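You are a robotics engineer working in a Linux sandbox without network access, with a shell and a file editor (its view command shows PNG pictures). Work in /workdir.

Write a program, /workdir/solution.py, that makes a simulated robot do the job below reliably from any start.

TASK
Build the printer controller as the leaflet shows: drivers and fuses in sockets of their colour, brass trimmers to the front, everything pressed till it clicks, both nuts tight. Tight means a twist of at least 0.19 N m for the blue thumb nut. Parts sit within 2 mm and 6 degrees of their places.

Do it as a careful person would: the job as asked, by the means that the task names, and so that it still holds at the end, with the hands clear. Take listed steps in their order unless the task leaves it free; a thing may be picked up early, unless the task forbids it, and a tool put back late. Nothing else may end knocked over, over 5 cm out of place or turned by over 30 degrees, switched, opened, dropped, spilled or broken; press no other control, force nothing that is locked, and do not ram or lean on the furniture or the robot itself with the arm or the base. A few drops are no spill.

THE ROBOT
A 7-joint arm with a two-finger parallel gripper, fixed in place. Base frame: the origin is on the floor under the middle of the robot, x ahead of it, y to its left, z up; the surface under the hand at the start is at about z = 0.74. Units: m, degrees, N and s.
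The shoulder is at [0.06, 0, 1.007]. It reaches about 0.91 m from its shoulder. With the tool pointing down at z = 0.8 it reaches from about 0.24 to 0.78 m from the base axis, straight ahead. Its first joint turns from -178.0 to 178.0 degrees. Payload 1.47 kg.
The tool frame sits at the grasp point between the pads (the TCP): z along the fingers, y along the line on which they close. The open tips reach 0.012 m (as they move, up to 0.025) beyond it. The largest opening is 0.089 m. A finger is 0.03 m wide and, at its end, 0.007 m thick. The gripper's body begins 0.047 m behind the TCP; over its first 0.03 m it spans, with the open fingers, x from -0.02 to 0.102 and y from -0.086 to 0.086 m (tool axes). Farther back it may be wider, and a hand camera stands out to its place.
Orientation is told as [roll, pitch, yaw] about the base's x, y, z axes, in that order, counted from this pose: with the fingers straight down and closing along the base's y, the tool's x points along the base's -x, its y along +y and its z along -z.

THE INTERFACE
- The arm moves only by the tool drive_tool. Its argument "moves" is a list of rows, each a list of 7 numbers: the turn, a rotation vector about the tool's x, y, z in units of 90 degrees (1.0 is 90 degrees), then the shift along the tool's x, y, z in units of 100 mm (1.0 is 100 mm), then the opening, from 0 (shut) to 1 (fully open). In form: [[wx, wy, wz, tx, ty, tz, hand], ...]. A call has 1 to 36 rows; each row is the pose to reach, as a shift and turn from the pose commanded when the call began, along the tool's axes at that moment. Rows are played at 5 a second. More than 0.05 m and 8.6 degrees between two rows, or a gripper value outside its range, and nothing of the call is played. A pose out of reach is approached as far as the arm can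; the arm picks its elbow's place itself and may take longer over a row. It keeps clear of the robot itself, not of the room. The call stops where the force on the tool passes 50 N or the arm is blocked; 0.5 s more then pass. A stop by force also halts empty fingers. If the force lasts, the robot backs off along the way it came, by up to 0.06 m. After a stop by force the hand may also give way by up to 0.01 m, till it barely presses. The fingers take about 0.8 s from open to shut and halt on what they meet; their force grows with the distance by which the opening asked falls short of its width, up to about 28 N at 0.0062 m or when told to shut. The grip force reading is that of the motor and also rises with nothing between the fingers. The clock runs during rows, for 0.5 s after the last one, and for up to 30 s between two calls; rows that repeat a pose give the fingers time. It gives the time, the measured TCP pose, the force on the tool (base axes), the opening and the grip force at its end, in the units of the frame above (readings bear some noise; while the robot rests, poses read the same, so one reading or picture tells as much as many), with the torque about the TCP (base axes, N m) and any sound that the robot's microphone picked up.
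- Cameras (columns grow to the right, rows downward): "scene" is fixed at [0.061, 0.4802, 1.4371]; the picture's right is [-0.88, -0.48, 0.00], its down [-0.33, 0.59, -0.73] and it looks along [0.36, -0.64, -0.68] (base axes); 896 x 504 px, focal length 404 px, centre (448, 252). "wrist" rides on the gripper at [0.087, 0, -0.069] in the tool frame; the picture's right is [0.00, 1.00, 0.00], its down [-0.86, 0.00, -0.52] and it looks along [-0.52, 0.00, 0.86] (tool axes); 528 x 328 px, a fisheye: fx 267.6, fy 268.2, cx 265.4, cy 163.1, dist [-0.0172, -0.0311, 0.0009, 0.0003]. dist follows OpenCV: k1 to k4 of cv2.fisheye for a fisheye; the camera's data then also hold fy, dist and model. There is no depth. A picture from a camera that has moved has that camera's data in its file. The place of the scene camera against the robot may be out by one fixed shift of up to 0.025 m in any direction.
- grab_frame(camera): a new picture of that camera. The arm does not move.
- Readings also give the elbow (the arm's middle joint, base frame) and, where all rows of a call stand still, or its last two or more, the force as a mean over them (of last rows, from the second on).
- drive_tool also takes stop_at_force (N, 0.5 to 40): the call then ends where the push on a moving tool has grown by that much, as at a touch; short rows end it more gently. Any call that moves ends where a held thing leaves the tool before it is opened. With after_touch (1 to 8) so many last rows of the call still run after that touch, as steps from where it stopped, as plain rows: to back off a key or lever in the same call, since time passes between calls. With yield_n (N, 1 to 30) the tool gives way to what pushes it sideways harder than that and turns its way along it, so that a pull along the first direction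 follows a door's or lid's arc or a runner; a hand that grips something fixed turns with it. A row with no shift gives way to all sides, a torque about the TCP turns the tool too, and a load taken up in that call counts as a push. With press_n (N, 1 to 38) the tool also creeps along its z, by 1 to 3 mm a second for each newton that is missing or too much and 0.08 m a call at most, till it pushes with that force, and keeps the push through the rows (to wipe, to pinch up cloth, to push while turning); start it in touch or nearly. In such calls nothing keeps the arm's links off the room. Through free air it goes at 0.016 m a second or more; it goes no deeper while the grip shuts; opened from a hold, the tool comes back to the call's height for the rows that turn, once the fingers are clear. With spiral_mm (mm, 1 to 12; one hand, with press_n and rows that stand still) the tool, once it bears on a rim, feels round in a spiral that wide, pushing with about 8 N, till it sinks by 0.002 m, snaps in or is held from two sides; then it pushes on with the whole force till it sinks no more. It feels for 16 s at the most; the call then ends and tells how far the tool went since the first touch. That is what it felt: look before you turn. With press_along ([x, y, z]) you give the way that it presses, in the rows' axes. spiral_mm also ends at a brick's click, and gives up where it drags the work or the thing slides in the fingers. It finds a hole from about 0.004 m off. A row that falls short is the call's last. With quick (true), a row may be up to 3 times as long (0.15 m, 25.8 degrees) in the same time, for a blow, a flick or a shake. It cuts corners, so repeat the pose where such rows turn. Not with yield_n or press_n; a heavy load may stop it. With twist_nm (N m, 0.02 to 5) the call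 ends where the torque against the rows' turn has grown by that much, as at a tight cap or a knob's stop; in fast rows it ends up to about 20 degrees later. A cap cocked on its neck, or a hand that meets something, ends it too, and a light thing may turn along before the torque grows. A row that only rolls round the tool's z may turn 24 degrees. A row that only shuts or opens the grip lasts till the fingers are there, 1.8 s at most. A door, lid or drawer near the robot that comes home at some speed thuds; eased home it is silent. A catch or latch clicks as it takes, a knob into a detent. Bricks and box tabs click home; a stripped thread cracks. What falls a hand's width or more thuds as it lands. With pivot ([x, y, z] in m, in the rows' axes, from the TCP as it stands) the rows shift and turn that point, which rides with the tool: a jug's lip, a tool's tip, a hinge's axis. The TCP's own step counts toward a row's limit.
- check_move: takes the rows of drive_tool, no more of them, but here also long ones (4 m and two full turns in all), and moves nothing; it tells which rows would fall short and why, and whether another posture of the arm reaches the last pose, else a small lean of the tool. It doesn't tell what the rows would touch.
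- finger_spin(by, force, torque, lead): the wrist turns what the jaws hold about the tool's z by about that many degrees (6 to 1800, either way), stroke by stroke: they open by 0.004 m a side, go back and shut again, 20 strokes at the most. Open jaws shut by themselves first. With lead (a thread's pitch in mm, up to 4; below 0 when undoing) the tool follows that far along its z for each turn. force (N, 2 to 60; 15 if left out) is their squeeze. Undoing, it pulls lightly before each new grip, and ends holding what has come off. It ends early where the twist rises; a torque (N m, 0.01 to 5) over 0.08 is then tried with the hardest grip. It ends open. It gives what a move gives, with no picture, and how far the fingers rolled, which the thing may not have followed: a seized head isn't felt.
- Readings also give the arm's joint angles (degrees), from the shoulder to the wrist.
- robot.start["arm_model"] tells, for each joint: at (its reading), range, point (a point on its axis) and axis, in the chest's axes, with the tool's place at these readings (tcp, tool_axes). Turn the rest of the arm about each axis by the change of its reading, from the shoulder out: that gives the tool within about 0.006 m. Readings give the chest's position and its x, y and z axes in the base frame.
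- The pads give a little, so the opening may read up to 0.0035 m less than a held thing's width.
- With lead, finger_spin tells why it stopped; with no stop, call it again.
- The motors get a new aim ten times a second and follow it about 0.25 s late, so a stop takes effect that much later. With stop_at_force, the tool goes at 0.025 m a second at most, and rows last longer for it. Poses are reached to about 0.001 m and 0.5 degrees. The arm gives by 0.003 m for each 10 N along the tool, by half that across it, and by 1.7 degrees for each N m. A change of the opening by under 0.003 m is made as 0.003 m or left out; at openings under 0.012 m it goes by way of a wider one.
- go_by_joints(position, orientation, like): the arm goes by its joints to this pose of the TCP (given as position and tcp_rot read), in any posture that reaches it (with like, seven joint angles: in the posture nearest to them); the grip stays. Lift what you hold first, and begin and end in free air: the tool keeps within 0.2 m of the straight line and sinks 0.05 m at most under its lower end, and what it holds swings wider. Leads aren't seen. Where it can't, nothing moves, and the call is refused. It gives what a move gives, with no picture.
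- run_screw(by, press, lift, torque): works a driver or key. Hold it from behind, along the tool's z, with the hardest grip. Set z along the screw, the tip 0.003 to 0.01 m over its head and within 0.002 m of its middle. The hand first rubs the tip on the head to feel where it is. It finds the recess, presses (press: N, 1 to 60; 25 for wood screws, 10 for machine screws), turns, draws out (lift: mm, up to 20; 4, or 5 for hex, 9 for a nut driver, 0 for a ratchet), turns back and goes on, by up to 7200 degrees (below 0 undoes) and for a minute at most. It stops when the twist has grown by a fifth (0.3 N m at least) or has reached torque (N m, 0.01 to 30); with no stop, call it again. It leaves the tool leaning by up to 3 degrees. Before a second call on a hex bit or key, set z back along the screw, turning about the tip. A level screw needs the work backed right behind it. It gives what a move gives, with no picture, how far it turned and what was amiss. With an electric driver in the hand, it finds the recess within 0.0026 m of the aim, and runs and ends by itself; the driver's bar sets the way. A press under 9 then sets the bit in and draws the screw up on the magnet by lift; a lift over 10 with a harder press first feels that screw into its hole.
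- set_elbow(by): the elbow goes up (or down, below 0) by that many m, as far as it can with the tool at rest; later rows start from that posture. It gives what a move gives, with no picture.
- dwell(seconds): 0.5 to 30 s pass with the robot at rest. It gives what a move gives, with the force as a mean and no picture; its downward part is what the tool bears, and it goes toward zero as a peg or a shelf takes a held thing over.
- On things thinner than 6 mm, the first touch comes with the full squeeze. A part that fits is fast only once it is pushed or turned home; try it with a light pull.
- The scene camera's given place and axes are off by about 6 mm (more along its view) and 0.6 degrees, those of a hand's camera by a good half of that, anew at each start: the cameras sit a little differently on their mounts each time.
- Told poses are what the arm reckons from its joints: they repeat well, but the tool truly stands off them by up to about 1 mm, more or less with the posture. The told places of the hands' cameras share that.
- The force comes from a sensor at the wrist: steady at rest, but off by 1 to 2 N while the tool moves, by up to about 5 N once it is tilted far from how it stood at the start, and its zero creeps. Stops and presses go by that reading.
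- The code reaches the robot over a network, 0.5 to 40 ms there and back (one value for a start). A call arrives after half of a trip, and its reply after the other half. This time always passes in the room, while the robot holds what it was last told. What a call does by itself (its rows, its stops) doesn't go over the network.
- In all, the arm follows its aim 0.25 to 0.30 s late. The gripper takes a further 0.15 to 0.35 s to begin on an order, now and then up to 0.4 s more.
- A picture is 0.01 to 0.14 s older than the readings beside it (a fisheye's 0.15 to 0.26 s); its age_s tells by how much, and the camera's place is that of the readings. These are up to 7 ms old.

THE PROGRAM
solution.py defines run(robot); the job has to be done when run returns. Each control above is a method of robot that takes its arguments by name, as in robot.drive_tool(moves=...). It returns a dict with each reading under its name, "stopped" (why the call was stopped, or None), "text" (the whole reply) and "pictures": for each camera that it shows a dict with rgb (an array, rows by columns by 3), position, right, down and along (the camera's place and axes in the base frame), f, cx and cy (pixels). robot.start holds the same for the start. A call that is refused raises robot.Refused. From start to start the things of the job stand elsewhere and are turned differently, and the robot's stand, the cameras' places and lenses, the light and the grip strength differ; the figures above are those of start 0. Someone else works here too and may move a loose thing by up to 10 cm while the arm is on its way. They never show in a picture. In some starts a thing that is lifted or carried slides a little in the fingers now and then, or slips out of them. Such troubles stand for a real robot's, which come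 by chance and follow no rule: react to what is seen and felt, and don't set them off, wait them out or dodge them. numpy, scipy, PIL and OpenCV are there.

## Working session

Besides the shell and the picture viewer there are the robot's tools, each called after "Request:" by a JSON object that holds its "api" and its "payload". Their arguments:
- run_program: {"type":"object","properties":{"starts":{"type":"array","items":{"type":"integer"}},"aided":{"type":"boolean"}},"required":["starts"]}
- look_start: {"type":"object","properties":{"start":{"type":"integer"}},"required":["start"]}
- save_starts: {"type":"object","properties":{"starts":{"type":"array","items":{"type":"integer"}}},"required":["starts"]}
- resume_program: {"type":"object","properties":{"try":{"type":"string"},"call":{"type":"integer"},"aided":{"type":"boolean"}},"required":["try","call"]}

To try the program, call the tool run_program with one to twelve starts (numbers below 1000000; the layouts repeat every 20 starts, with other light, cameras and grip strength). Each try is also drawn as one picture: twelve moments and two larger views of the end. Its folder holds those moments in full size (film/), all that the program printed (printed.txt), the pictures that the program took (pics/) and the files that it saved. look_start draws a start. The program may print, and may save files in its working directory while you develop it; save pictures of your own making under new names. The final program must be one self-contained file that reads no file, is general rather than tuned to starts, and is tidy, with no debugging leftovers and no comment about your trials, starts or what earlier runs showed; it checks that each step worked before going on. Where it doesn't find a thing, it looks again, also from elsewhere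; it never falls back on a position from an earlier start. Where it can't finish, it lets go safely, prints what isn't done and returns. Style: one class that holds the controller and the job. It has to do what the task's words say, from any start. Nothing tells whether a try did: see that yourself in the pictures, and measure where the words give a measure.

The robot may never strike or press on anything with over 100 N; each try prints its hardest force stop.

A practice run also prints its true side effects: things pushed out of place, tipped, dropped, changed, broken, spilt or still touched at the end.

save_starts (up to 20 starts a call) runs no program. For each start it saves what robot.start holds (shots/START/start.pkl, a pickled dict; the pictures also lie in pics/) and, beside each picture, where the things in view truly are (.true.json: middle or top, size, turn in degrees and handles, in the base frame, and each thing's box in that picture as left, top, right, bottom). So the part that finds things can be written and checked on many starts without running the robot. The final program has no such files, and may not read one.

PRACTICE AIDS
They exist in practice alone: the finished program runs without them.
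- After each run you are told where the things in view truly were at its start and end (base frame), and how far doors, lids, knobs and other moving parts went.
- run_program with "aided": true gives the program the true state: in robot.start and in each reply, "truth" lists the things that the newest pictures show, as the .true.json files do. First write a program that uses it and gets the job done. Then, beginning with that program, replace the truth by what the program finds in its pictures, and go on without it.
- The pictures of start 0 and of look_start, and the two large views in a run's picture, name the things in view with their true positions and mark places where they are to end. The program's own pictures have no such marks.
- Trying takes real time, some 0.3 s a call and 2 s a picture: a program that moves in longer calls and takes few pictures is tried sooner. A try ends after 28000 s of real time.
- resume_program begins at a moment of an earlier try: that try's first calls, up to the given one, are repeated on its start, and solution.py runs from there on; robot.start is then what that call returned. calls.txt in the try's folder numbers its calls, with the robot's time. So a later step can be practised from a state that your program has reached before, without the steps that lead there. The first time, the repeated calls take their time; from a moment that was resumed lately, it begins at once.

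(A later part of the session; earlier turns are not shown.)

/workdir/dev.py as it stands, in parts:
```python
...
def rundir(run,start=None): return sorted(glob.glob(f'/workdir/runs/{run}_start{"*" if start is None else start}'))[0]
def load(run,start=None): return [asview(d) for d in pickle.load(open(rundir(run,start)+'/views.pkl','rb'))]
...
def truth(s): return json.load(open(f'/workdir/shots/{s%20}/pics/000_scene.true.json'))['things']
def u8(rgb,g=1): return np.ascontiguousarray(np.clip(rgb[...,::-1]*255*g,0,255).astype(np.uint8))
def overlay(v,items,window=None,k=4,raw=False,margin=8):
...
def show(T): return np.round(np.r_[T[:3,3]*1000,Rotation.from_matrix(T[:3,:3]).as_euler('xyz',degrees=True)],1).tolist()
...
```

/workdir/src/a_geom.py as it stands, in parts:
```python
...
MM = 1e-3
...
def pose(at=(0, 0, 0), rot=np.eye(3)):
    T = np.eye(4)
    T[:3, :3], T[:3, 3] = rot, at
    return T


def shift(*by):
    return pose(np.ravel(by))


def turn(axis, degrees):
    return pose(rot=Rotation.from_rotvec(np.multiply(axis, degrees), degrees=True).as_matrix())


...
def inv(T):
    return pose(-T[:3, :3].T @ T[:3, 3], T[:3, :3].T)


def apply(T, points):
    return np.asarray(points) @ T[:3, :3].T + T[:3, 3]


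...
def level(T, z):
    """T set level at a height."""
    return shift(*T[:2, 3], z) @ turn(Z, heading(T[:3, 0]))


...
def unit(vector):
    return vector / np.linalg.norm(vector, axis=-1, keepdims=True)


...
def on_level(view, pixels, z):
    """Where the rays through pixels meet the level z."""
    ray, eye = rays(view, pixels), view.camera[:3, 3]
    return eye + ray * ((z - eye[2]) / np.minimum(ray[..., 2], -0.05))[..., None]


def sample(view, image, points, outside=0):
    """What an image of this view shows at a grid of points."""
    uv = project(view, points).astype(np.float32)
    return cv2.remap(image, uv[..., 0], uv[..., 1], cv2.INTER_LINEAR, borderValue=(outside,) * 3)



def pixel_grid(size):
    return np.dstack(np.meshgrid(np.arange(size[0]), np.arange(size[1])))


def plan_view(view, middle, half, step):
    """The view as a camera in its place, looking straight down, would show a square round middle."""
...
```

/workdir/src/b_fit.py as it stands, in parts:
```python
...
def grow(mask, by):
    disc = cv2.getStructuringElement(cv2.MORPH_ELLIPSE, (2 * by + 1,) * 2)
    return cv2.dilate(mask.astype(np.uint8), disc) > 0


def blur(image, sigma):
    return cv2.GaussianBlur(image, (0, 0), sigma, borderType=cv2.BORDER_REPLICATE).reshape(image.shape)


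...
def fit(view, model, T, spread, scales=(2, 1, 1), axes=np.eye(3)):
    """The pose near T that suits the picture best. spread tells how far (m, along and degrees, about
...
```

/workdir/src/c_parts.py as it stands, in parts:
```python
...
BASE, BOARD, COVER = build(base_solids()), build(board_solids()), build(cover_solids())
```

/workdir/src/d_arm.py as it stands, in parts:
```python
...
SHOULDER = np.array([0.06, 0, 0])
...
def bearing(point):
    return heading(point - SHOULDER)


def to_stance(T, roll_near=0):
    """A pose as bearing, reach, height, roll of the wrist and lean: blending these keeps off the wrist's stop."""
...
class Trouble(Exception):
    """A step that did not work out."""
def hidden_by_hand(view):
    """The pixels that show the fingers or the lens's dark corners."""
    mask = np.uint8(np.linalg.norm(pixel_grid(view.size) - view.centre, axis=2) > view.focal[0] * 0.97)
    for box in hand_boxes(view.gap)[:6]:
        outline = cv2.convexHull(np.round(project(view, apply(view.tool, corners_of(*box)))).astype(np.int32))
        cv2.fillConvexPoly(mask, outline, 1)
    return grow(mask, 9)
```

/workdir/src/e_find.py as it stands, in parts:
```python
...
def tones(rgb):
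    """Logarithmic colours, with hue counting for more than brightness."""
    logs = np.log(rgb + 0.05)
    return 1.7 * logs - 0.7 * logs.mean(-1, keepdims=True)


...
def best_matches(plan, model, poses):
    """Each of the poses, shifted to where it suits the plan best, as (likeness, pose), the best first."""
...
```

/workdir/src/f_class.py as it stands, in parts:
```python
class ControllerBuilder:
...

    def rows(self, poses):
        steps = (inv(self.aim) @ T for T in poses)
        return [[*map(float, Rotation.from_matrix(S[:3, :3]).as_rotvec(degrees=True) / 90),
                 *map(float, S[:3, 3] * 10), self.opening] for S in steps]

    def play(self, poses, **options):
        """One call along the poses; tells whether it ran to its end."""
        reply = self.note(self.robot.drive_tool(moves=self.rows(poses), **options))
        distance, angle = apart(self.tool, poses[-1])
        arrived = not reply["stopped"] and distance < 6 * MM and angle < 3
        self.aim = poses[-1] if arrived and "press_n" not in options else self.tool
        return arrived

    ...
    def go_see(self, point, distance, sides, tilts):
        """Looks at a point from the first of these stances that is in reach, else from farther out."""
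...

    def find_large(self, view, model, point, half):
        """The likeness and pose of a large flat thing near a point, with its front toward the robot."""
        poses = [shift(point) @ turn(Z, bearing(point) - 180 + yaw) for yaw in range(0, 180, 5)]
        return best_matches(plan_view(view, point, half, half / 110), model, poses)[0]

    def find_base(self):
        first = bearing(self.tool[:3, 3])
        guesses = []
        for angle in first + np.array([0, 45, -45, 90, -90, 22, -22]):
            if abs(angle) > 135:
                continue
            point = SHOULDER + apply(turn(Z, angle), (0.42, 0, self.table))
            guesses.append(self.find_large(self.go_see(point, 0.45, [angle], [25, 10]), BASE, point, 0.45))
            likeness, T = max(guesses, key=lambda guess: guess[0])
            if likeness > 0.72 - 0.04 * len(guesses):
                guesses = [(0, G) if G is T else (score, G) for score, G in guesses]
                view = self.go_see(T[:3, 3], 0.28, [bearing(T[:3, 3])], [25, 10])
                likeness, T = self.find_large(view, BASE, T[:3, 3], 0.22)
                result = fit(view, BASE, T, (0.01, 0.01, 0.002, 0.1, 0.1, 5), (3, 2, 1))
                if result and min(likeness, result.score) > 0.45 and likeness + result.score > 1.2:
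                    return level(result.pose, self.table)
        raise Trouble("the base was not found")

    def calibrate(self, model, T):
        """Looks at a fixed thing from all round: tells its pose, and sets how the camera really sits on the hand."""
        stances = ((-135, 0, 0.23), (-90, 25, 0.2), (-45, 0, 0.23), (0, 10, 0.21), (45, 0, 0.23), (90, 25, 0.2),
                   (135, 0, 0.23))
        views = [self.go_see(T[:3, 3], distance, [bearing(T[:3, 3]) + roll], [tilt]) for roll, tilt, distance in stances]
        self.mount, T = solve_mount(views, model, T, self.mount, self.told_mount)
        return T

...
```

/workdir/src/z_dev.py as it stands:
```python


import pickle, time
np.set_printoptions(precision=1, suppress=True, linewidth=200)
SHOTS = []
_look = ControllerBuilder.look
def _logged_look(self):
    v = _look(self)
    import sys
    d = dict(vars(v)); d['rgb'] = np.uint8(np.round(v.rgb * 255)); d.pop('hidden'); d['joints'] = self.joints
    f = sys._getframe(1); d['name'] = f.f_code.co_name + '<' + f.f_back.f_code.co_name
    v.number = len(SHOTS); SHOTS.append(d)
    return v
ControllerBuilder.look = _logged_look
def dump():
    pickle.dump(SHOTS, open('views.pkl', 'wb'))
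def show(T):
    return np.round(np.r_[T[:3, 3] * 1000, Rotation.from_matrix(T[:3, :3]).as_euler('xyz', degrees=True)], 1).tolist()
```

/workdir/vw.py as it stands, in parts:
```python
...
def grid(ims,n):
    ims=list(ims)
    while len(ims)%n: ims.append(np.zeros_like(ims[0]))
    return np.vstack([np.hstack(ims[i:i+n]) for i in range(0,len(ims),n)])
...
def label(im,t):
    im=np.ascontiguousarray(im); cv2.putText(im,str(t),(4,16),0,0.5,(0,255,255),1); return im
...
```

Request:
{"api": "run_program", "payload": {"starts": [3,4,6,11,13,17]}}

```text
start 3: the program crashed; ended at 141 s after 107 calls; force stops 0; side effects: none; picture: runs/011_start3/film.png
truly, at the start (base frame, m): controller cover middle [0.479, 0.51, 0.756], turned -45.0 degrees; controller board middle [0.192, 0.389, 0.757], turned -48.0 degrees; red stepper driver middle [0.532, 0.226, 0.746], turned -28.0 degrees; green stepper driver middle [0.296, 0.292, 0.746], turned -47.0 degrees; purple stepper driver middle [0.443, 0.124, 0.746], turned -31.0 degrees; white stepper driver middle [0.396, 0.313, 0.746], turned -65.0 degrees; blue stepper driver middle [0.369, 0.254, 0.746], turned -51.0 degrees; small heat sink middle [0.454, 0.449, 0.746], turned -3.0 degrees; small heat sink middle [0.526, 0.332, 0.746], turned 140.0 degrees; small heat sink middle [0.554, 0.383, 0.746], turned 107.0 degrees; small heat sink middle [0.596, 0.329, 0.746], turned -67.0 degrees; small heat sink middle [0.271, 0.238, 0.746], turned -176.0 degrees; radio module middle [0.366, 0.516, 0.747], turned 69.0 degrees; red fuse middle [0.244, 0.569, 0.755], turned -45.0 degrees; yellow fuse middle [0.213, 0.538, 0.755], turned -45.0 degrees; green terminal block middle [0.249, 0.462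, 0.745], turned -30.0 degrees
truly, at the end (base frame, m): controller cover middle [0.479, 0.51, 0.756], turned -45.0 degrees; controller board middle [0.192, 0.389, 0.757], turned -48.0 degrees; red stepper driver middle [0.532, 0.226, 0.746], turned -28.0 degrees; green stepper driver middle [0.296, 0.292, 0.746], turned -47.0 degrees; purple stepper driver middle [0.443, 0.124, 0.746], turned -31.0 degrees; white stepper driver middle [0.396, 0.313, 0.746], turned -65.0 degrees; blue stepper driver middle [0.369, 0.254, 0.746], turned -51.0 degrees; small heat sink middle [0.454, 0.449, 0.746], turned -3.0 degrees; small heat sink middle [0.526, 0.332, 0.746], turned 140.0 degrees; small heat sink middle [0.554, 0.383, 0.746], turned 107.0 degrees; small heat sink middle [0.596, 0.329, 0.746], turned -67.0 degrees; small heat sink middle [0.271, 0.238, 0.746], turned -176.0 degrees; radio module middle [0.366, 0.516, 0.747], turned 69.0 degrees; red fuse middle [0.244, 0.569, 0.755], turned -45.0 degrees; yellow fuse middle [0.213, 0.538, 0.755], turned -45.0 degrees; green terminal block middle [0.249, 0.462, 0.745], turned -30.0 degrees
0 8 every row is in reach
25 9 every row is in reach
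35 9 would fall short: row 8, 9 (row 8: joint 2, 7 at its end (1 is at the shoulder); short by 0.001 m and 89.0 degrees; another posture of the arm reaches the last pose)
100 11 would fall short: row 8, 9, 10, 11 (row 8: joint 2, 7 at its end (1 is at the shoulder); short by 0.002 m and 79.0 degrees; another posture of the arm reaches the last pose)
150 13 would fall short: row 8, 9, 10, 11 (row 8: joint 2, 7 at its end (1 is at the shoulder); short by 0.001 m and 83.0 degrees; another posture of the arm reaches the last pose)
Traceback (most recent call last):
  File "solution.py", line 761, in run
    b.travel(from_stance([93,0.37,1.09,0,0,-25]))
    ~~~~~~~~^^^^^^^^^^^^^^^^^^^^^^^^^^^^^^^^^^^^^
  File "solution.py", line 652, in travel
    self.move(*self.route(goal, height))
    ~~~~~~~~~^^^^^^^^^^^^^^^^^^^^^^^^^^^
  File "solution.py", line 638, in move
    raise Trouble("the arm stopped short")
<run_path>.Trouble: the arm stopped short

start 4: the program ran to its end; ended at 118 s after 94 calls; force stops 0; side effects: none; picture: runs/011_start4/film.png
truly, at the start (base frame, m): controller cover middle [0.422, 0.556, 0.756], turned -50.0 degrees; controller board middle [0.152, 0.459, 0.757], turned -42.0 degrees; red stepper driver middle [0.438, 0.203, 0.746], turned -17.0 degrees; green stepper driver middle [0.384, 0.291, 0.746], turned 88.0 degrees; purple stepper driver middle [0.403, 0.144, 0.746], turned -31.0 degrees; white stepper driver middle [0.422, 0.272, 0.746], turned -78.0 degrees; blue stepper driver middle [0.241, 0.298, 0.746], turned -48.0 degrees; small heat sink middle [0.256, 0.377, 0.746], turned 3.0 degrees; small heat sink middle [0.283, 0.59, 0.746], turned 30.0 degrees; small heat sink middle [0.43, 0.455, 0.746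], turned -33.0 degrees; small heat sink middle [0.511, 0.302, 0.746], turned -23.0 degrees; small heat sink middle [0.425, 0.319, 0.746], turned 44.0 degrees; radio module middle [0.666, 0.428, 0.747], turned 120.0 degrees; red fuse middle [0.207, 0.626, 0.747], turned 166.0 degrees; yellow fuse middle [0.177, 0.573, 0.755], turned -45.0 degrees; green terminal block middle [0.287, 0.423, 0.745], turned -100.0 degrees
truly, at the end (base frame, m): controller cover middle [0.422, 0.556, 0.756], turned -50.0 degrees; controller board middle [0.152, 0.459, 0.757], turned -42.0 degrees; red stepper driver middle [0.438, 0.203, 0.746], turned -17.0 degrees; green stepper driver middle [0.384, 0.291, 0.746], turned 88.0 degrees; purple stepper driver middle [0.403, 0.144, 0.746], turned -31.0 degrees; white stepper driver middle [0.422, 0.272, 0.746], turned -78.0 degrees; blue stepper driver middle [0.241, 0.298, 0.746], turned -48.0 degrees; small heat sink middle [0.256, 0.377, 0.746], turned 3.0 degrees; small heat sink middle [0.283, 0.59, 0.746], turned 30.0 degrees; small heat sink middle [0.43, 0.455, 0.746], turned -33.0 degrees; small heat sink middle [0.511, 0.302, 0.746], turned -23.0 degrees; small heat sink middle [0.425, 0.319, 0.746], turned 44.0 degrees; radio module middle [0.666, 0.428, 0.747], turned 120.0 degrees; red fuse middle [0.207, 0.626, 0.747], turned 166.0 degrees; yellow fuse middle [0.177, 0.573, 0.755], turned -45.0 degrees; green terminal block middle [0.287, 0.423, 0.745], turned -100.0 degrees
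21 [352.4, 458.3, 740.0, 0.0, 0.0, -45.0] [-2.9  2.5  0.7] [-0.26, -0.36, -0.1] touch [-0.3, -0.2, -0.2]

start 6: the program crashed; ended at 61 s after 49 calls; force stops 0; side effects: none; picture: runs/011_start6/film.png
truly, at the start (base frame, m): controller cover middle [0.448, 0.515, 0.756], turned -48.0 degrees; controller board middle [0.193, 0.436, 0.757], turned -47.0 degrees; red stepper driver middle [0.418, 0.229, 0.746], turned -16.0 degrees; green stepper driver middle [0.281, 0.276, 0.746], turned 147.0 degrees; purple stepper driver middle [0.514, 0.222, 0.746], turned -51.0 degrees; white stepper driver middle [0.348, 0.298, 0.746], turned -25.0 degrees; blue stepper driver middle [0.342, 0.223, 0.746], turned -53.0 degrees; small heat sink middle [0.414, 0.125, 0.746], turned 83.0 degrees; small heat sink middle [0.56, 0.368, 0.746], turned -117.0 degrees; small heat sink middle [0.223, 0.322, 0.746], turned 128.0 degrees; small heat sink middle [0.402, 0.476, 0.746], turned 34.0 degrees; small heat sink middle [0.394, 0.295, 0.746], turned -132.0 degrees; radio module middle [0.24, 0.493, 0.747], turned -134.0 degrees; red fuse middle [0.235, 0.59, 0.745], turned 97.0 degrees; yellow fuse middle [0.206, 0.562, 0.745], turned 7.0 degrees; green terminal block middle [0.397, 0.748, 0.745], turned 67.0 degrees
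truly, at the end (base frame, m): controller cover middle [0.448, 0.515, 0.756], turned -48.0 degrees; controller board middle [0.193, 0.436, 0.757], turned -47.0 degrees; green stepper driver middle [0.281, 0.276, 0.746], turned 147.0 degrees; purple stepper driver middle [0.514, 0.222, 0.746], turned -51.0 degrees; white stepper driver middle [0.348, 0.298, 0.746], turned -25.0 degrees; blue stepper driver middle [0.342, 0.223, 0.746], turned -53.0 degrees; small heat sink middle [0.56, 0.368, 0.746], turned -117.0 degrees; small heat sink middle [0.223, 0.322, 0.746], turned 128.0 degrees; small heat sink middle [0.402, 0.476, 0.746], turned 34.0 degrees; small heat sink middle [0.394, 0.295, 0.746], turned -132.0 degrees; radio module middle [0.24, 0.493, 0.747], turned -134.0 degrees; red fuse middle [0.235, 0.59, 0.745], turned 97.0 degrees; yellow fuse middle [0.206, 0.562, 0.745], turned 7.0 degrees; green terminal block middle [0.397, 0.748, 0.745], turned 67.0 degrees; green terminal block middle [0.301, 0.597, 0.745], turned 61.0 degrees; cover fan middle [0.484, 0.17, 0.745], turned -127.0 degrees
Traceback (most recent call last):
  File "solution.py", line 744, in run
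    b.base=b.find_base(); b0=show(b.base)
           ~~~~~~~~~~~^^
  File "solution.py", line 708, in find_base
    raise Trouble("the base was not found")
<run_path>.Trouble: the base was not found

start 11: the program ran to its end; ended at 157 s after 114 calls; force stops 0; side effects: none; picture: runs/011_start11/film.png
truly, at the start (base frame, m): controller cover middle [0.626, 0.004, 0.756], turned -107.0 degrees; controller board middle [0.315, 0.078, 0.757], turned -102.0 degrees; red stepper driver middle [0.352, -0.11, 0.746], turned -122.0 degrees; green stepper driver middle [0.313, -0.055, 0.746], turned -90.0 degrees; purple stepper driver middle [0.303, -0.186, 0.746], turned -70.0 degrees; white stepper driver middle [0.415, -0.159, 0.746], turned 5.0 degrees; blue stepper driver middle [0.289, -0.107, 0.746], turned -122.0 degrees; small heat sink middle [0.326, -0.317, 0.746], turned -163.0 degrees; small heat sink middle [0.429, 0.126, 0.746], turned 136.0 degrees; small heat sink middle [0.459, -0.207, 0.746], turned 0.0 degrees; small heat sink middle [0.409, 0.055, 0.746], turned 98.0 degrees; small heat sink middle [0.49, -0.186, 0.746], turned -126.0 degrees; radio module middle [0.384, -0.205, 0.747], turned 161.0 degrees; red fuse middle [0.495, 0.181, 0.745], turned -141.0 degrees; yellow fuse middle [0.446, 0.164, 0.747], turned 22.0 degrees; green terminal block middle [0.53, 0.0, 0.745], turned 5.0 degrees
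truly, at the end (base frame, m): controller cover middle [0.626, 0.004, 0.756], turned -107.0 degrees; controller board middle [0.315, 0.078, 0.757], turned -102.0 degrees; red stepper driver middle [0.352, -0.11, 0.746], turned -122.0 degrees; green stepper driver middle [0.313, -0.055, 0.746], turned -90.0 degrees; purple stepper driver middle [0.303, -0.186, 0.746], turned -70.0 degrees; white stepper driver middle [0.415, -0.159, 0.746], turned 5.0 degrees; blue stepper driver middle [0.289, -0.107, 0.746], turned -122.0 degrees; small heat sink middle [0.326, -0.317, 0.746], turned -163.0 degrees; small heat sink middle [0.429, 0.126, 0.746], turned 136.0 degrees; small heat sink middle [0.459, -0.207, 0.746], turned 0.0 degrees; small heat sink middle [0.409, 0.055, 0.746], turned 98.0 degrees; small heat sink middle [0.49, -0.186, 0.746], turned -126.0 degrees; radio module middle [0.384, -0.205, 0.747], turned 161.0 degrees; red fuse middle [0.495, 0.181, 0.745], turned -141.0 degrees; yellow fuse middle [0.446, 0.164, 0.747], turned 22.0 degrees; green terminal block middle [0.53, 0.0, 0.745], turned 5.0 degrees
25 [472.1, -24.5, 740.0, 0.0, 0.0, -89.9] [-4.6 -4.7  6. ] [0.26, -0.3, 0.07] touch [-0.0, -0.1, -0.1]

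start 13: the program ran to its end; ended at 174 s after 130 calls; force stops 0; side effects: none; picture: runs/011_start13/film.png
truly, at the start (base frame, m): controller cover middle [0.557, 0.046, 0.756], turned -94.0 degrees; controller board middle [0.325, 0.064, 0.757], turned -88.0 degrees; red stepper driver middle [0.326, -0.09, 0.746], turned -123.0 degrees; green stepper driver middle [0.31, -0.135, 0.746], turned 65.0 degrees; purple stepper driver middle [0.316, -0.322, 0.746], turned -97.0 degrees; white stepper driver middle [0.251, -0.044, 0.746], turned -93.0 degrees; blue stepper driver middle [0.269, -0.141, 0.746], turned -88.0 degrees; small heat sink middle [0.235, -0.262, 0.746], turned -14.0 degrees; small heat sink middle [0.303, -0.231, 0.746], turned 85.0 degrees; small heat sink middle [0.504, -0.273, 0.746], turned 90.0 degrees; small heat sink middle [0.25, -0.2, 0.746], turned -81.0 degrees; small heat sink middle [0.268, -0.081, 0.746], turned 48.0 degrees; radio module middle [0.594, -0.204, 0.747], turned -19.0 degrees; red fuse middle [0.535, 0.197, 0.743], turned 127.0 degrees; yellow fuse middle [0.244, 0.16, 0.743], turned 37.0 degrees; green terminal block middle [0.248, 0.062, 0.745], turned -107.0 degrees
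truly, at the end (base frame, m): controller cover middle [0.557, 0.046, 0.756], turned -94.0 degrees; controller board middle [0.325, 0.064, 0.757], turned -88.0 degrees; red stepper driver middle [0.326, -0.09, 0.746], turned -123.0 degrees; green stepper driver middle [0.31, -0.135, 0.746], turned 65.0 degrees; purple stepper driver middle [0.316, -0.322, 0.746], turned -97.0 degrees; white stepper driver middle [0.251, -0.044, 0.746], turned -93.0 degrees; blue stepper driver middle [0.269, -0.141, 0.746], turned -88.0 degrees; small heat sink middle [0.235, -0.262, 0.746], turned -14.0 degrees; small heat sink middle [0.303, -0.231, 0.746], turned 85.0 degrees; small heat sink middle [0.25, -0.2, 0.746], turned -81.0 degrees; small heat sink middle [0.268, -0.081, 0.746], turned 48.0 degrees; radio module middle [0.594, -0.204, 0.747], turned -19.0 degrees; red fuse middle [0.535, 0.197, 0.743], turned 127.0 degrees; yellow fuse middle [0.244, 0.16, 0.743], turned 37.0 degrees; green terminal block middle [0.248, 0.062, 0.745], turned -107.0 degrees; green terminal block middle [0.484, 0.024, 0.745], turned -97.0 degrees
0 8 every row is in reach
25 9 every row is in reach
35 9 would fall short: row 8, 9 (row 8: joint 2, 7 at its end (1 is at the shoulder); short by 0.001 m and 89.0 degrees; another posture of the arm reaches the last pose)
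100 11 would fall short: row 8, 9, 10, 11 (row 8: joint 2, 7 at its end (1 is at the shoulder); short by 0.002 m and 79.0 degrees; another posture of the arm reaches the last pose)
150 13 would fall short: row 8, 9, 10, 11 (row 8: joint 2, 7 at its end (1 is at the shoulder); short by 0.001 m and 83.0 degrees; another posture of the arm reaches the last pose)
28 every row is in reach
27 [423.1, -25.0, 740.0, 0.0, 0.0, -89.9] [ 5.  -2.3 -4.8] [-0.05, -0.52, 0.0] touch [-0.1, -0.2, -0.0]

start 17: the program ran to its end; ended at 119 s after 94 calls; force stops 0; side effects: none; picture: runs/011_start17/film.png
truly, at the start (base frame, m): controller cover middle [0.376, 0.548, 0.756], turned -38.0 degrees; controller board middle [0.206, 0.409, 0.757], turned -46.0 degrees; red stepper driver middle [0.493, 0.183, 0.746], turned -38.0 degrees; green stepper driver middle [0.305, 0.279, 0.746], turned -34.0 degrees; purple stepper driver middle [0.414, 0.224, 0.746], turned 67.0 degrees; white stepper driver middle [0.345, 0.345, 0.746], turned -64.0 degrees; blue stepper driver middle [0.395, 0.185, 0.746], turned -79.0 degrees; small heat sink middle [0.491, 0.285, 0.746], turned -81.0 degrees; small heat sink middle [0.603, 0.302, 0.746], turned 151.0 degrees; small heat sink middle [0.36, 0.249, 0.746], turned 63.0 degrees; small heat sink middle [0.297, 0.398, 0.746], turned 160.0 degrees; small heat sink middle [0.313, 0.235, 0.746], turned -179.0 degrees; radio module middle [0.505, 0.244, 0.747], turned 18.0 degrees; red fuse middle [0.244, 0.569, 0.755], turned -45.0 degrees; yellow fuse middle [0.199, 0.518, 0.744], turned 12.0 degrees; green terminal block middle [0.218, 0.303, 0.745], turned -56.0 degrees
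truly, at the end (base frame, m): controller cover middle [0.376, 0.548, 0.756], turned -38.0 degrees; controller board middle [0.206, 0.409, 0.757], turned -46.0 degrees; red stepper driver middle [0.493, 0.183, 0.746], turned -38.0 degrees; green stepper driver middle [0.305, 0.279, 0.746], turned -34.0 degrees; purple stepper driver middle [0.414, 0.224, 0.746], turned 67.0 degrees; white stepper driver middle [0.345, 0.345, 0.746], turned -64.0 degrees; blue stepper driver middle [0.395, 0.185, 0.746], turned -79.0 degrees; small heat sink middle [0.491, 0.285, 0.746], turned -81.0 degrees; small heat sink middle [0.603, 0.302, 0.746], turned 151.0 degrees; small heat sink middle [0.36, 0.249, 0.746], turned 63.0 degrees; small heat sink middle [0.297, 0.398, 0.746], turned 160.0 degrees; small heat sink middle [0.313, 0.235, 0.746], turned -179.0 degrees; radio module middle [0.505, 0.244, 0.747], turned 18.0 degrees; red fuse middle [0.244, 0.569, 0.755], turned -45.0 degrees; yellow fuse middle [0.199, 0.518, 0.744], turned 12.0 degrees; green terminal block middle [0.218, 0.303, 0.745], turned -56.0 degrees
21 [387.3, 423.1, 740.0, 0.0, 0.0, -45.0] [-3.1 -0.   3.2] [0.49, -0.45, 0.08] touch [-0.0, -0.0, -0.0]
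```

```bash
cd /workdir && cat > t.py <<'E'
from dev import *
ims=[]
for st in (6,11):
  for v in [v for v in load('011',st) if 'find_base' in v.name]:
    half=0.45 if v.camera[2,3]>1.1 else 0.22
    mid=on_level(v,v.centre+(0,-26.7),0.74)
    plan=plan_view(v,mid,half,half/110)
    f=best_matches(plan,BASE,[shift(mid)@turn(Z,a) for a in range(-180,0,5)])
    r=fit(v,BASE,f[0][1],[.01,.01,.002,.1,.1,5],(3,2,1))
    print(st,round(f[0][0],2),show(f[0][1]),r and (show(r.pose),round(r.score,2),round(r.sight,2)))
    ims.append(overlay(plan,[(BASE,r.pose)],(0,0,219,219),2,raw=half<0.3)[:400,:400])
cv2.imwrite('v/a.png',grid(ims[:4]+ims[-6:-2],4))
E
python3 t.py; tail -3 runs/011_start3/calls.txt
```

```text
6 0.76 [384.0, 425.3, 740.0, 0.0, 0.0, -45.0] ([386.6, 425.7, 732.6, -0.0, 0.0, -45.0], np.float64(0.84), np.float64(1.0))
6 0.65 [388.6, 424.1, 740.0, 0.0, 0.0, -45.0] ([387.4, 424.8, 735.3, 0.2, 0.0, -44.9], np.float64(0.77), np.float64(1.0))
6 0.55 [-309.5, 541.5, 740.0, 0.0, 0.0, -45.0] ([-310.6, 544.5, 740.6, 0.0, 0.0, -44.7], np.float64(0.72), np.float64(1.0))
6 0.73 [384.6, 428.7, 740.0, 0.0, 0.0, -45.0] ([387.7, 425.9, 735.7, 0.0, -0.0, -45.0], np.float64(0.69), np.float64(1.0))
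6 0.64 [387.1, 423.2, 740.0, 0.0, 0.0, -45.0] ([387.4, 424.8, 735.2, 0.2, 0.0, -44.9], np.float64(0.76), np.float64(1.0))
6 0.45 [698.4, 23.7, 740.0, 0.0, 0.0, -135.0] ([692.2, 15.0, 738.6, -0.0, 0.0, -135.0], np.float64(0.5), np.float64(1.0))
6 0.57 [94.2, 353.6, 740.0, 0.0, 0.0, -45.0] ([90.7, 356.3, 740.1, 0.0, 0.0, -45.1], np.float64(0.55), np.float64(0.8))
6 0.31 [-26.6, 289.6, 740.0, 0.0, 0.0, -110.0] ([-21.9, 287.2, 740.3, 0.0, -0.0, -108.4], np.float64(0.12), np.float64(0.57))
6 0.8 [389.7, 422.4, 740.0, 0.0, 0.0, -45.0] ([387.1, 426.5, 734.2, -0.0, 0.0, -44.9], np.float64(0.73), np.float64(1.0))
6 0.64 [387.4, 424.8, 740.0, 0.0, 0.0, -45.0] ([387.2, 424.5, 735.4, 0.1, 0.0, -44.9], np.float64(0.76), np.float64(1.0))
11 0.54 [475.6, -48.4, 740.0, 0.0, 0.0, -90.0] ([477.6, -47.7, 746.3, 0.0, 0.0, -90.0], np.float64(0.36), np.float64(1.0))
11 0.51 [56.9, 120.3, 740.0, 0.0, 0.0, -15.0] ([63.1, 124.0, 740.3, -0.0, 0.0, -16.4], np.float64(0.09), np.float64(1.0))
11 0.45 [381.9, 37.8, 740.0, 0.0, 0.0, -155.0] ([387.3, 34.6, 739.9, -0.0, 0.0, -155.4], np.float64(0.06), np.float64(0.73))
11 0.44 [3.4, 136.4, 740.0, 0.0, 0.0, -10.0] ([3.9, 141.7, 739.9, 0.0, -0.0, -11.7], np.float64(0.02), np.float64(1.0))
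11 0.47 [68.0, -79.4, 740.0, 0.0, 0.0, -180.0] ([68.8, -86.4, 740.2, -0.0, 0.0, -177.9], np.float64(0.17), np.float64(1.0))
11 0.59 [464.3, -28.6, 740.0, 0.0, 0.0, -95.0] ([470.7, -30.8, 745.6, 0.1, -0.0, -91.8], np.float64(0.43), np.float64(1.0))
105 131.7 s check_move
106 137.2 s drive_tool
107 140.6 s drive_tool
```

View /workdir/v/a.png

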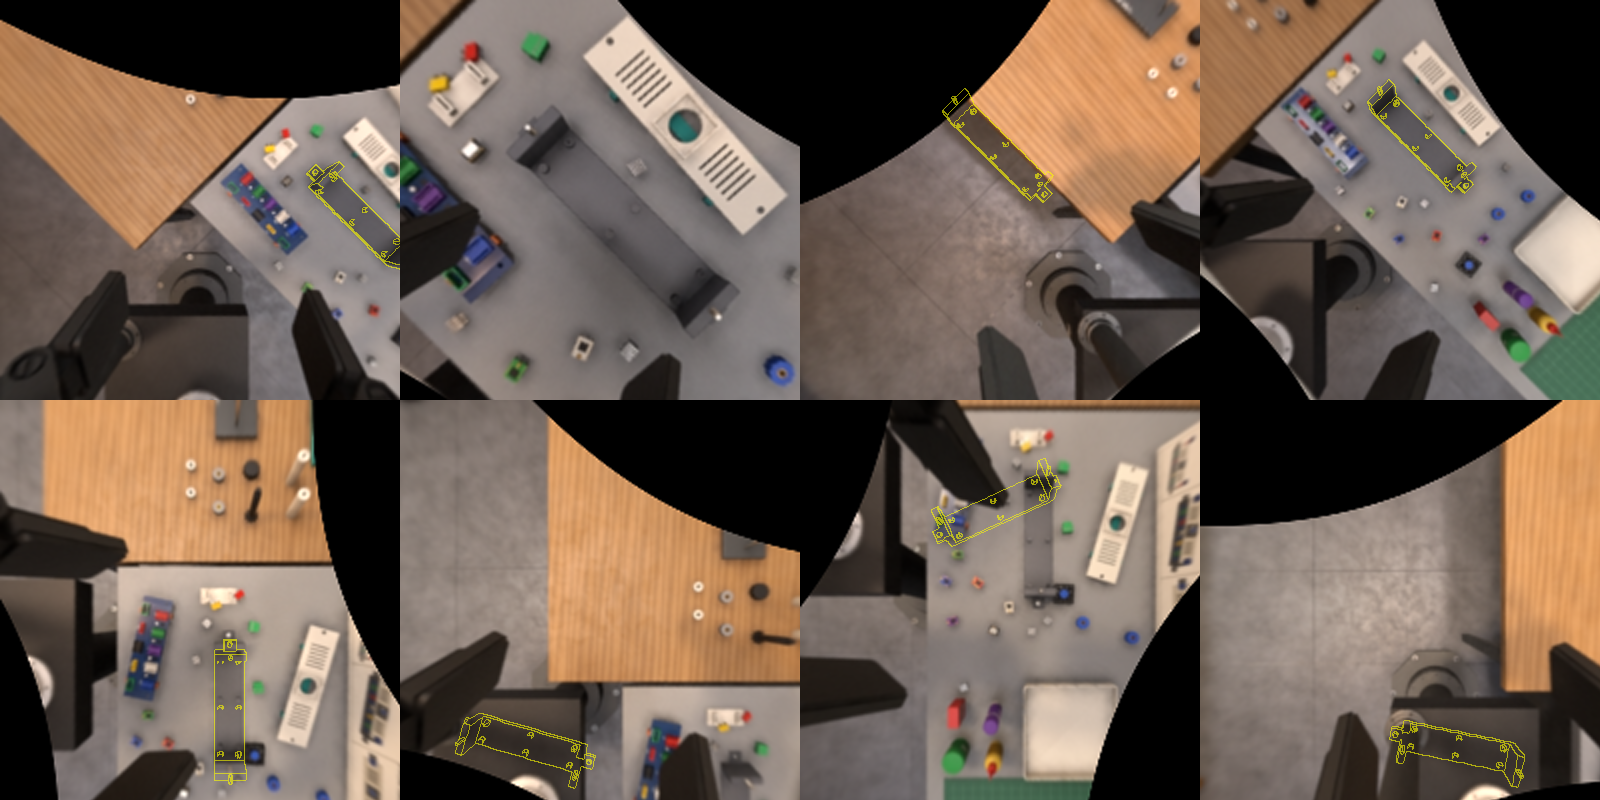

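```bash
cd /workdir && python3 - <<'E'
s=open('src/f_class.py').read()
a=s.index("    def find_large(self"); b=s.index("    def calibrate(self")
s=s[:a]+'''    def find_base(self):
        """The white cover stands out from afar; the dull base is then looked for in front of it."""
        for angle in bearing(self.tool[:3, 3]) + np.array([0, 45, -45, 90, -90, 22, -22]):
            if abs(angle) > 135:
                continue
            point = SHOULDER + apply(turn(Z, angle), (0.5, 0, self.table))
            view = self.go_see(point, 0.45, [angle], [25, 10])
            likeness, T = find_large(view, COVER, shift(point) @ turn(Z, angle - 90), 0.45, 90)
            for ahead in (0.13, 0.22, 0) if likeness > 0.65 else ():
                guess = level(T @ shift(0, -ahead, 0), self.table)
                view = self.go_see(guess[:3, 3], 0.3, [bearing(guess[:3, 3])], [10, 25])
                likeness, base = find_large(view, BASE, guess, 0.24, 30)
                result = fit(view, BASE, base, (0.01, 0.01, 0.005, 0.1, 0.1, 5), (3, 2, 1))
                if result and likeness > 0.4 and result.score > 0.55:
                    return level(result.pose, self.table)
        raise Trouble("the base was not found")

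'''+s[b:]
a=s.index("    def rows(self"); b=s.index("    def play(self")
s=s[:a]+'''    def rows(self, poses):
        rows, last = [], np.zeros(3)
        for T in poses:
            step = inv(self.aim) @ T
            short = Rotation.from_matrix(step[:3, :3]).as_rotvec(degrees=True)
            last = min(short, short - 360 * unit(short + 1e-9), key=lambda way: np.linalg.norm(way - last))
            rows.append([*map(float, last / 90), *map(float, step[:3, 3] * 10), self.opening])
        return rows

'''+s[b:]
open('src/f_class.py','w').write(s)
open('src/e_find.py','a').write('''

def find_large(view, model, T, half, turns):
    """The likeness and pose of a large flat thing in a square round T, turned from it by up to so many degrees."""
    plan = plan_view(view, T[:3, 3], half, half / 110)
    _, rough = best_matches(plan, model, [T @ turn(Z, yaw) for yaw in range(-turns, turns, 5)])[0]
    return best_matches(plan, model, [pose(T[:3, 3], rough[:3, :3]) @ turn(Z, yaw) for yaw in range(-3, 4)])[0]
''')
open('src/z_dev.py','a').write('''
LOG = open('log.txt', 'w')
_KEEP = ('mean force','clock','position','tcp_rot','ft_force','torque','finger_gap','grasp_force','joint angles','elbow','chest position','chest axes',"joints allow a turn about the tool's z of")
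def log(*a):
    print(*a, file=LOG, flush=True)
class Spy:
    def __init__(self, robot):
        self.r, self.start, self.n = robot, robot.start, 0
    def __getattr__(self, name):
        def call(**kw):
            import sys
            self.n += 1
            f = sys._getframe(1); who = []
            while f and len(who) < 4:
                if f.f_code.co_name not in ('play', 'move', '<genexpr>', '<listcomp>', '<lambda>', 'run'): who.append(f.f_code.co_name)
                f = f.f_back
            o = getattr(self.r, name)(**kw)
            extra = [l[:170] for l in o['text'].split('\\n') if l.split(':')[0] not in _KEEP]
            opts = {k: v for k, v in kw.items() if k != 'moves'}
            if name == 'check_move':
                if 'every row' not in o['text']: log(self.n, 'check', '<'.join(who[1:3]), o['text'][18:150])
            elif name == 'grab_frame': log(self.n, 'picture', len(SHOTS), '<'.join(who[2:]))
            elif name != 'dwell':
                log(self.n, '<'.join(who[:3]), name if name != 'drive_tool' else len(kw['moves']), opts or '', np.round(np.array(o['position']) * 1000, 1).tolist(), o['tcp_rot'], 'F', o['ft_force'], 'g', round(o['finger_gap'] * 1000, 1), o['grasp_force'], 'q', [int(q) for q in o['joint angles']], *extra)
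            return o
        return call
''')
E
cat > t.py <<'E'
from dev import *
for run,st in [('009',0),('009',13)]+[('011',s) for s in (3,4,6,11,13,17)]:
  out=[]
  for v in [v for v in load(run,st) if 'find_base' in v.name or run=='009']:
    mid=on_level(v,v.centre+(0,-26.7),0.74)
    if v.camera[2,3]>1.1:
        l,T=find_large(v,COVER,shift(mid)@turn(Z,bearing(mid)-90),0.45,90); out.append(f'c {l:.2f} {show(T)[:2]}{show(T)[5]}')
    else:
        l,T=find_large(v,BASE,shift(mid+(0.02,0.03,0))@turn(Z,bearing(mid)-83),0.24,30); r=fit(v,BASE,T,(0.01, 0.01, 0.005, 0.1, 0.1, 5), (3, 2, 1)); out.append(f'B {l:.2f} {r.score:.2f}')
  print(st,truth(st)[0]['centre'],' | '.join(out))
E
python3 t.py
```

```text
0 [0.545, 0.011, 0.756] c 0.81 [545.6, 14.8]-92.0 | c 0.80 [551.3, 1.3]-92.9 | c 0.80 [548.1, 20.7]-92.9
13 [0.557, 0.046, 0.756] c 0.41 [547.0, -77.8]-99.1 | c 0.84 [559.8, 47.9]-93.9 | c 0.33 [4.2, -62.7]-153.1
3 [0.479, 0.51, 0.756] c 0.34 [646.9, 365.4]-165.5 | c 0.46 [483.9, 514.8]-45.3 | B 0.60 0.78
4 [0.422, 0.556, 0.756] c 0.80 [428.5, 568.1]-49.3 | B 0.62 0.72
6 [0.448, 0.515, 0.756] c 0.40 [146.7, 392.5]-45.7 | B 0.63 0.58 | c 0.41 [-141.7, 463.7]-44.8 | c 0.85 [450.1, 522.8]-48.8 | B 0.63 0.76 | c 0.38 [469.4, 68.7]-45.7 | c 0.37 [212.8, 689.0]45.2 | B 0.28 0.08 | c 0.62 [451.1, 520.6]-47.5 | B 0.62 0.76
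11 [0.626, 0.004, 0.756] c 0.83 [639.2, -7.5]-106.3 | c 0.36 [531.4, 431.2]52.2 | c 0.85 [635.5, 9.2]-107.0 | c 0.32 [187.5, 226.4]-51.9 | c 0.36 [272.5, -312.6]-88.8 | B 0.62 0.45
13 [0.557, 0.046, 0.756] c 0.36 [527.1, -226.0]140.1 | c 0.84 [558.9, 46.4]-94.2 | c 0.31 [-168.6, -78.8]87.8 | B 0.40 0.44 | c 0.84 [561.8, 40.5]-95.1 | B 0.65 0.54 | c 0.45 [484.3, 14.2]-92.9 | B 0.64 0.56
17 [0.376, 0.548, 0.756] c 0.63 [390.5, 557.3]-36.4 | B 0.67 0.75
```

```bash
cd /workdir && sed -i 's/if likeness > 0.65 else ()/if likeness > 0.55 else ()/; s/if result and likeness > 0.4 and result.score > 0.55:/if result and likeness > 0.45 and result.score > 0.35:/' src/f_class.py && cat >> dev.py <<'E'
def surveyed(run,st):
    base,mount=pickle.load(open(rundir(run,st)+'/cal.pkl','rb'))[:2]
    vs=[v for v in load(run,st) if 'survey' in v.name or 'listcomp' in v.name]
    for v in vs: v.camera=v.tool@mount; v.hidden=hidden_by_hand(v)
    return base,vs
E
cat > t.py <<'E'
from dev import *
print([v.name for v in load('011',11)][-20:])
base,vs=surveyed('011',11)
cv2.imwrite('v/a.png',grid([label(u8(v.rgb),i) for i,v in enumerate(vs[-12:])],3))
for v in vs[-12:]: print(apply(inv(base),v.camera[:3,3]),to_stance(v.tool))
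E
python3 t.py
```

```text
['go_see<find_base', 'go_see<calibrate', 'go_see<calibrate', 'go_see<calibrate', 'go_see<calibrate', 'go_see<calibrate', 'go_see<calibrate', 'go_see<calibrate', 'go_see<survey', 'go_see<survey', 'go_see<survey', 'go_see<survey', 'go_see<survey', 'go_see<survey', 'go_see<survey', 'go_see<survey', 'go_see<survey', 'go_see<survey', 'go_see<survey', 'go_see<survey']
[-0.2   0.14  0.25] [ 18.49   0.53   0.9  -18.37  -7.76 -23.66]
[-0.04  0.14  0.25] [  1.08   0.51   0.9   -0.96  -0.32 -24.9 ]
[0.12 0.14 0.25] [-16.52   0.53   0.9   16.68   7.42 -23.77]
[0.28 0.14 0.25] [-31.44   0.6    0.9   31.61  13.34 -21.14]
[0.28 0.   0.25] [-40.11   0.48   0.9   40.38  16.41 -18.86]
[0.12 0.   0.25] [-22.39   0.4    0.9   22.41   9.66 -23.17]
[-0.04  0.    0.25] [  1.41   0.37   0.9   -1.28  -0.46 -24.9 ]
[-0.2   0.    0.25] [ 24.78   0.4    0.9  -24.48 -10.32 -22.66]
[-0.2  -0.15  0.25] [ 37.85   0.27   0.9  -37.67 -15.29 -19.65]
[-0.04 -0.09  0.24] [  1.99   0.25   0.9   -1.87  -0.2  -12.1 ]
[ 0.12 -0.15  0.25] [-34.82   0.26   0.9   34.72  14.18 -20.47]
[ 0.28 -0.15  0.25] [-55.03   0.38   0.9   55.05  20.46 -14.19]
```

View /workdir/v/a.png

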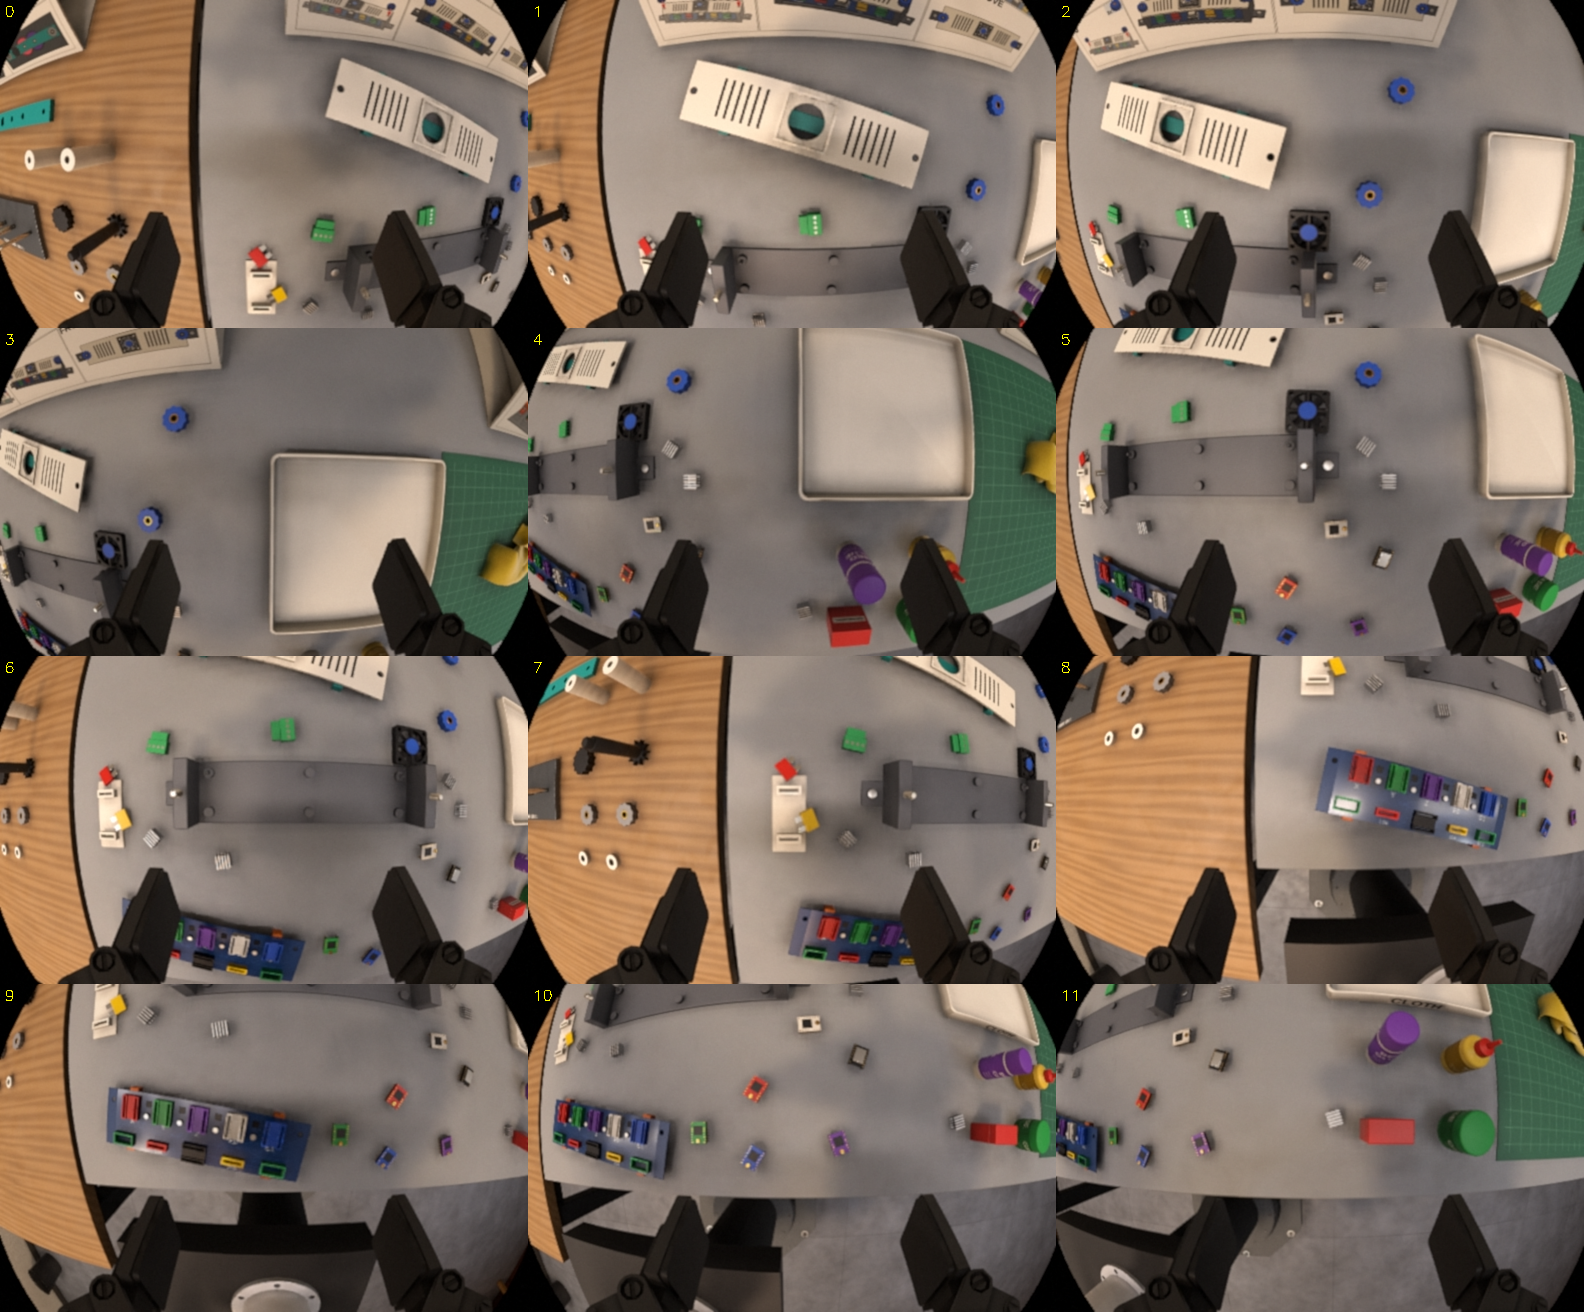

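```bash
cd /workdir && cat >> src/e_find.py <<'E'


# ---------------------------------------------------------------- a height map of the bench

CELL = 2 * MM
BENCH_CORNER, BENCH_CELLS = np.array([-0.38, -0.32]), (440, 340)
LEVELS = np.array([2, 6, 10, 14, 19, 25, 33, 43, 55, 70, 88, 108, 130]) * MM


def bare_table(view, base):
    """The pixels that show the table: large smooth patches of the colour that prevails round the base."""
    tone = blur(tones(view.rgb), 0.9)
    slope = np.sqrt(sum((np.gradient(tone, axis=axis) ** 2).mean(2) for axis in (0, 1)))
    near = (np.abs(apply(inv(base), on_level(view, pixel_grid(view.size), base[2, 3]))) < 0.25).all(2) & ~view.hidden
    if near.sum() < 3000:
        return np.zeros_like(near)
    smooth = ~grow(slope > 0.012 + 1.5 * np.percentile(slope[near], 35), 1) & ~view.hidden
    usual = np.median(tone[near & smooth], axis=0)
    off = tone - usual
    grey = off.mean(2, keepdims=True)
    smooth &= (np.abs(off - grey).max(2) < 0.13) & (grey[..., 0] < 0.3) & (grey[..., 0] > -0.55)
    _, patch, stats, _ = cv2.connectedComponentsWithStats(np.uint8(smooth), connectivity=4)
    return grow(smooth & (stats[patch, cv2.CC_STAT_AREA] > 1200), 2) & ~view.hidden


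def bench_points(base, z):
    cells = BENCH_CORNER + pixel_grid(BENCH_CELLS) * CELL
    return apply(base, np.dstack([cells, np.full(cells.shape[:2], z)]))


def height_map(views, base):
    """How high things may stand on each cell: space is empty where any view sees the table through it."""
    masks = [np.dstack([bare_table(view, base), ~view.hidden, view.hidden]).astype(np.float32) for view in views]
    heights = np.zeros(BENCH_CELLS[::-1], np.float32)
    for z, above in zip(LEVELS, np.r_[LEVELS[1:], 0.2]):
        points = bench_points(base, z)
        seen = np.array([sample(view, mask, points) for view, mask in zip(views, masks)])
        filled = (seen[..., 0].max(0) < 0.5) & (seen[..., 1].max(0) > 0.5)
        if z == LEVELS[0]:
            _, patch, stats, _ = cv2.connectedComponentsWithStats(np.uint8(seen[..., 0].sum(0) > 1.5))
            outline = cv2.convexHull(cv2.findNonZero(np.uint8(patch == 1 + stats[1:, cv2.CC_STAT_AREA].argmax())))
            on_bench = cv2.fillConvexPoly(np.zeros(patch.shape, np.uint8), outline, 1) > 0
        heights[filled & on_bench & (heights > z - 20 * MM)] = (z + above) / 2
    return heights
E
cat > t.py <<'E'
from dev import *
ims=[];ms=[]
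for run,st in [('010',0)]+[('011',s) for s in (3,4,11,13,17)]:
    base,vs=surveyed(run,st)
    t=time.time(); H=height_map(vs,base); print(time.time()-t)
    im=cv2.applyColorMap(np.uint8(np.sqrt(np.clip(H/0.14,0,1))*255),cv2.COLORMAP_TURBO)[::-1]
    ims.append(label(cv2.resize(im,None,fx=1.2,fy=1.2,interpolation=cv2.INTER_NEAREST),st))
    v=vs[5]; im=u8(v.rgb); m=bare_table(v,base); im[m]=im[m]*0.6+np.array([0,80,0]); ms.append(im)
cv2.imwrite('v/a.png',np.vstack([grid(ims,3),grid(ms,3)]))
E
python3 t.py
```

```text
1.699425220489502
1.6640219688415527
1.6967542171478271
1.9934630393981934
1.9638714790344238
2.0046563148498535
```

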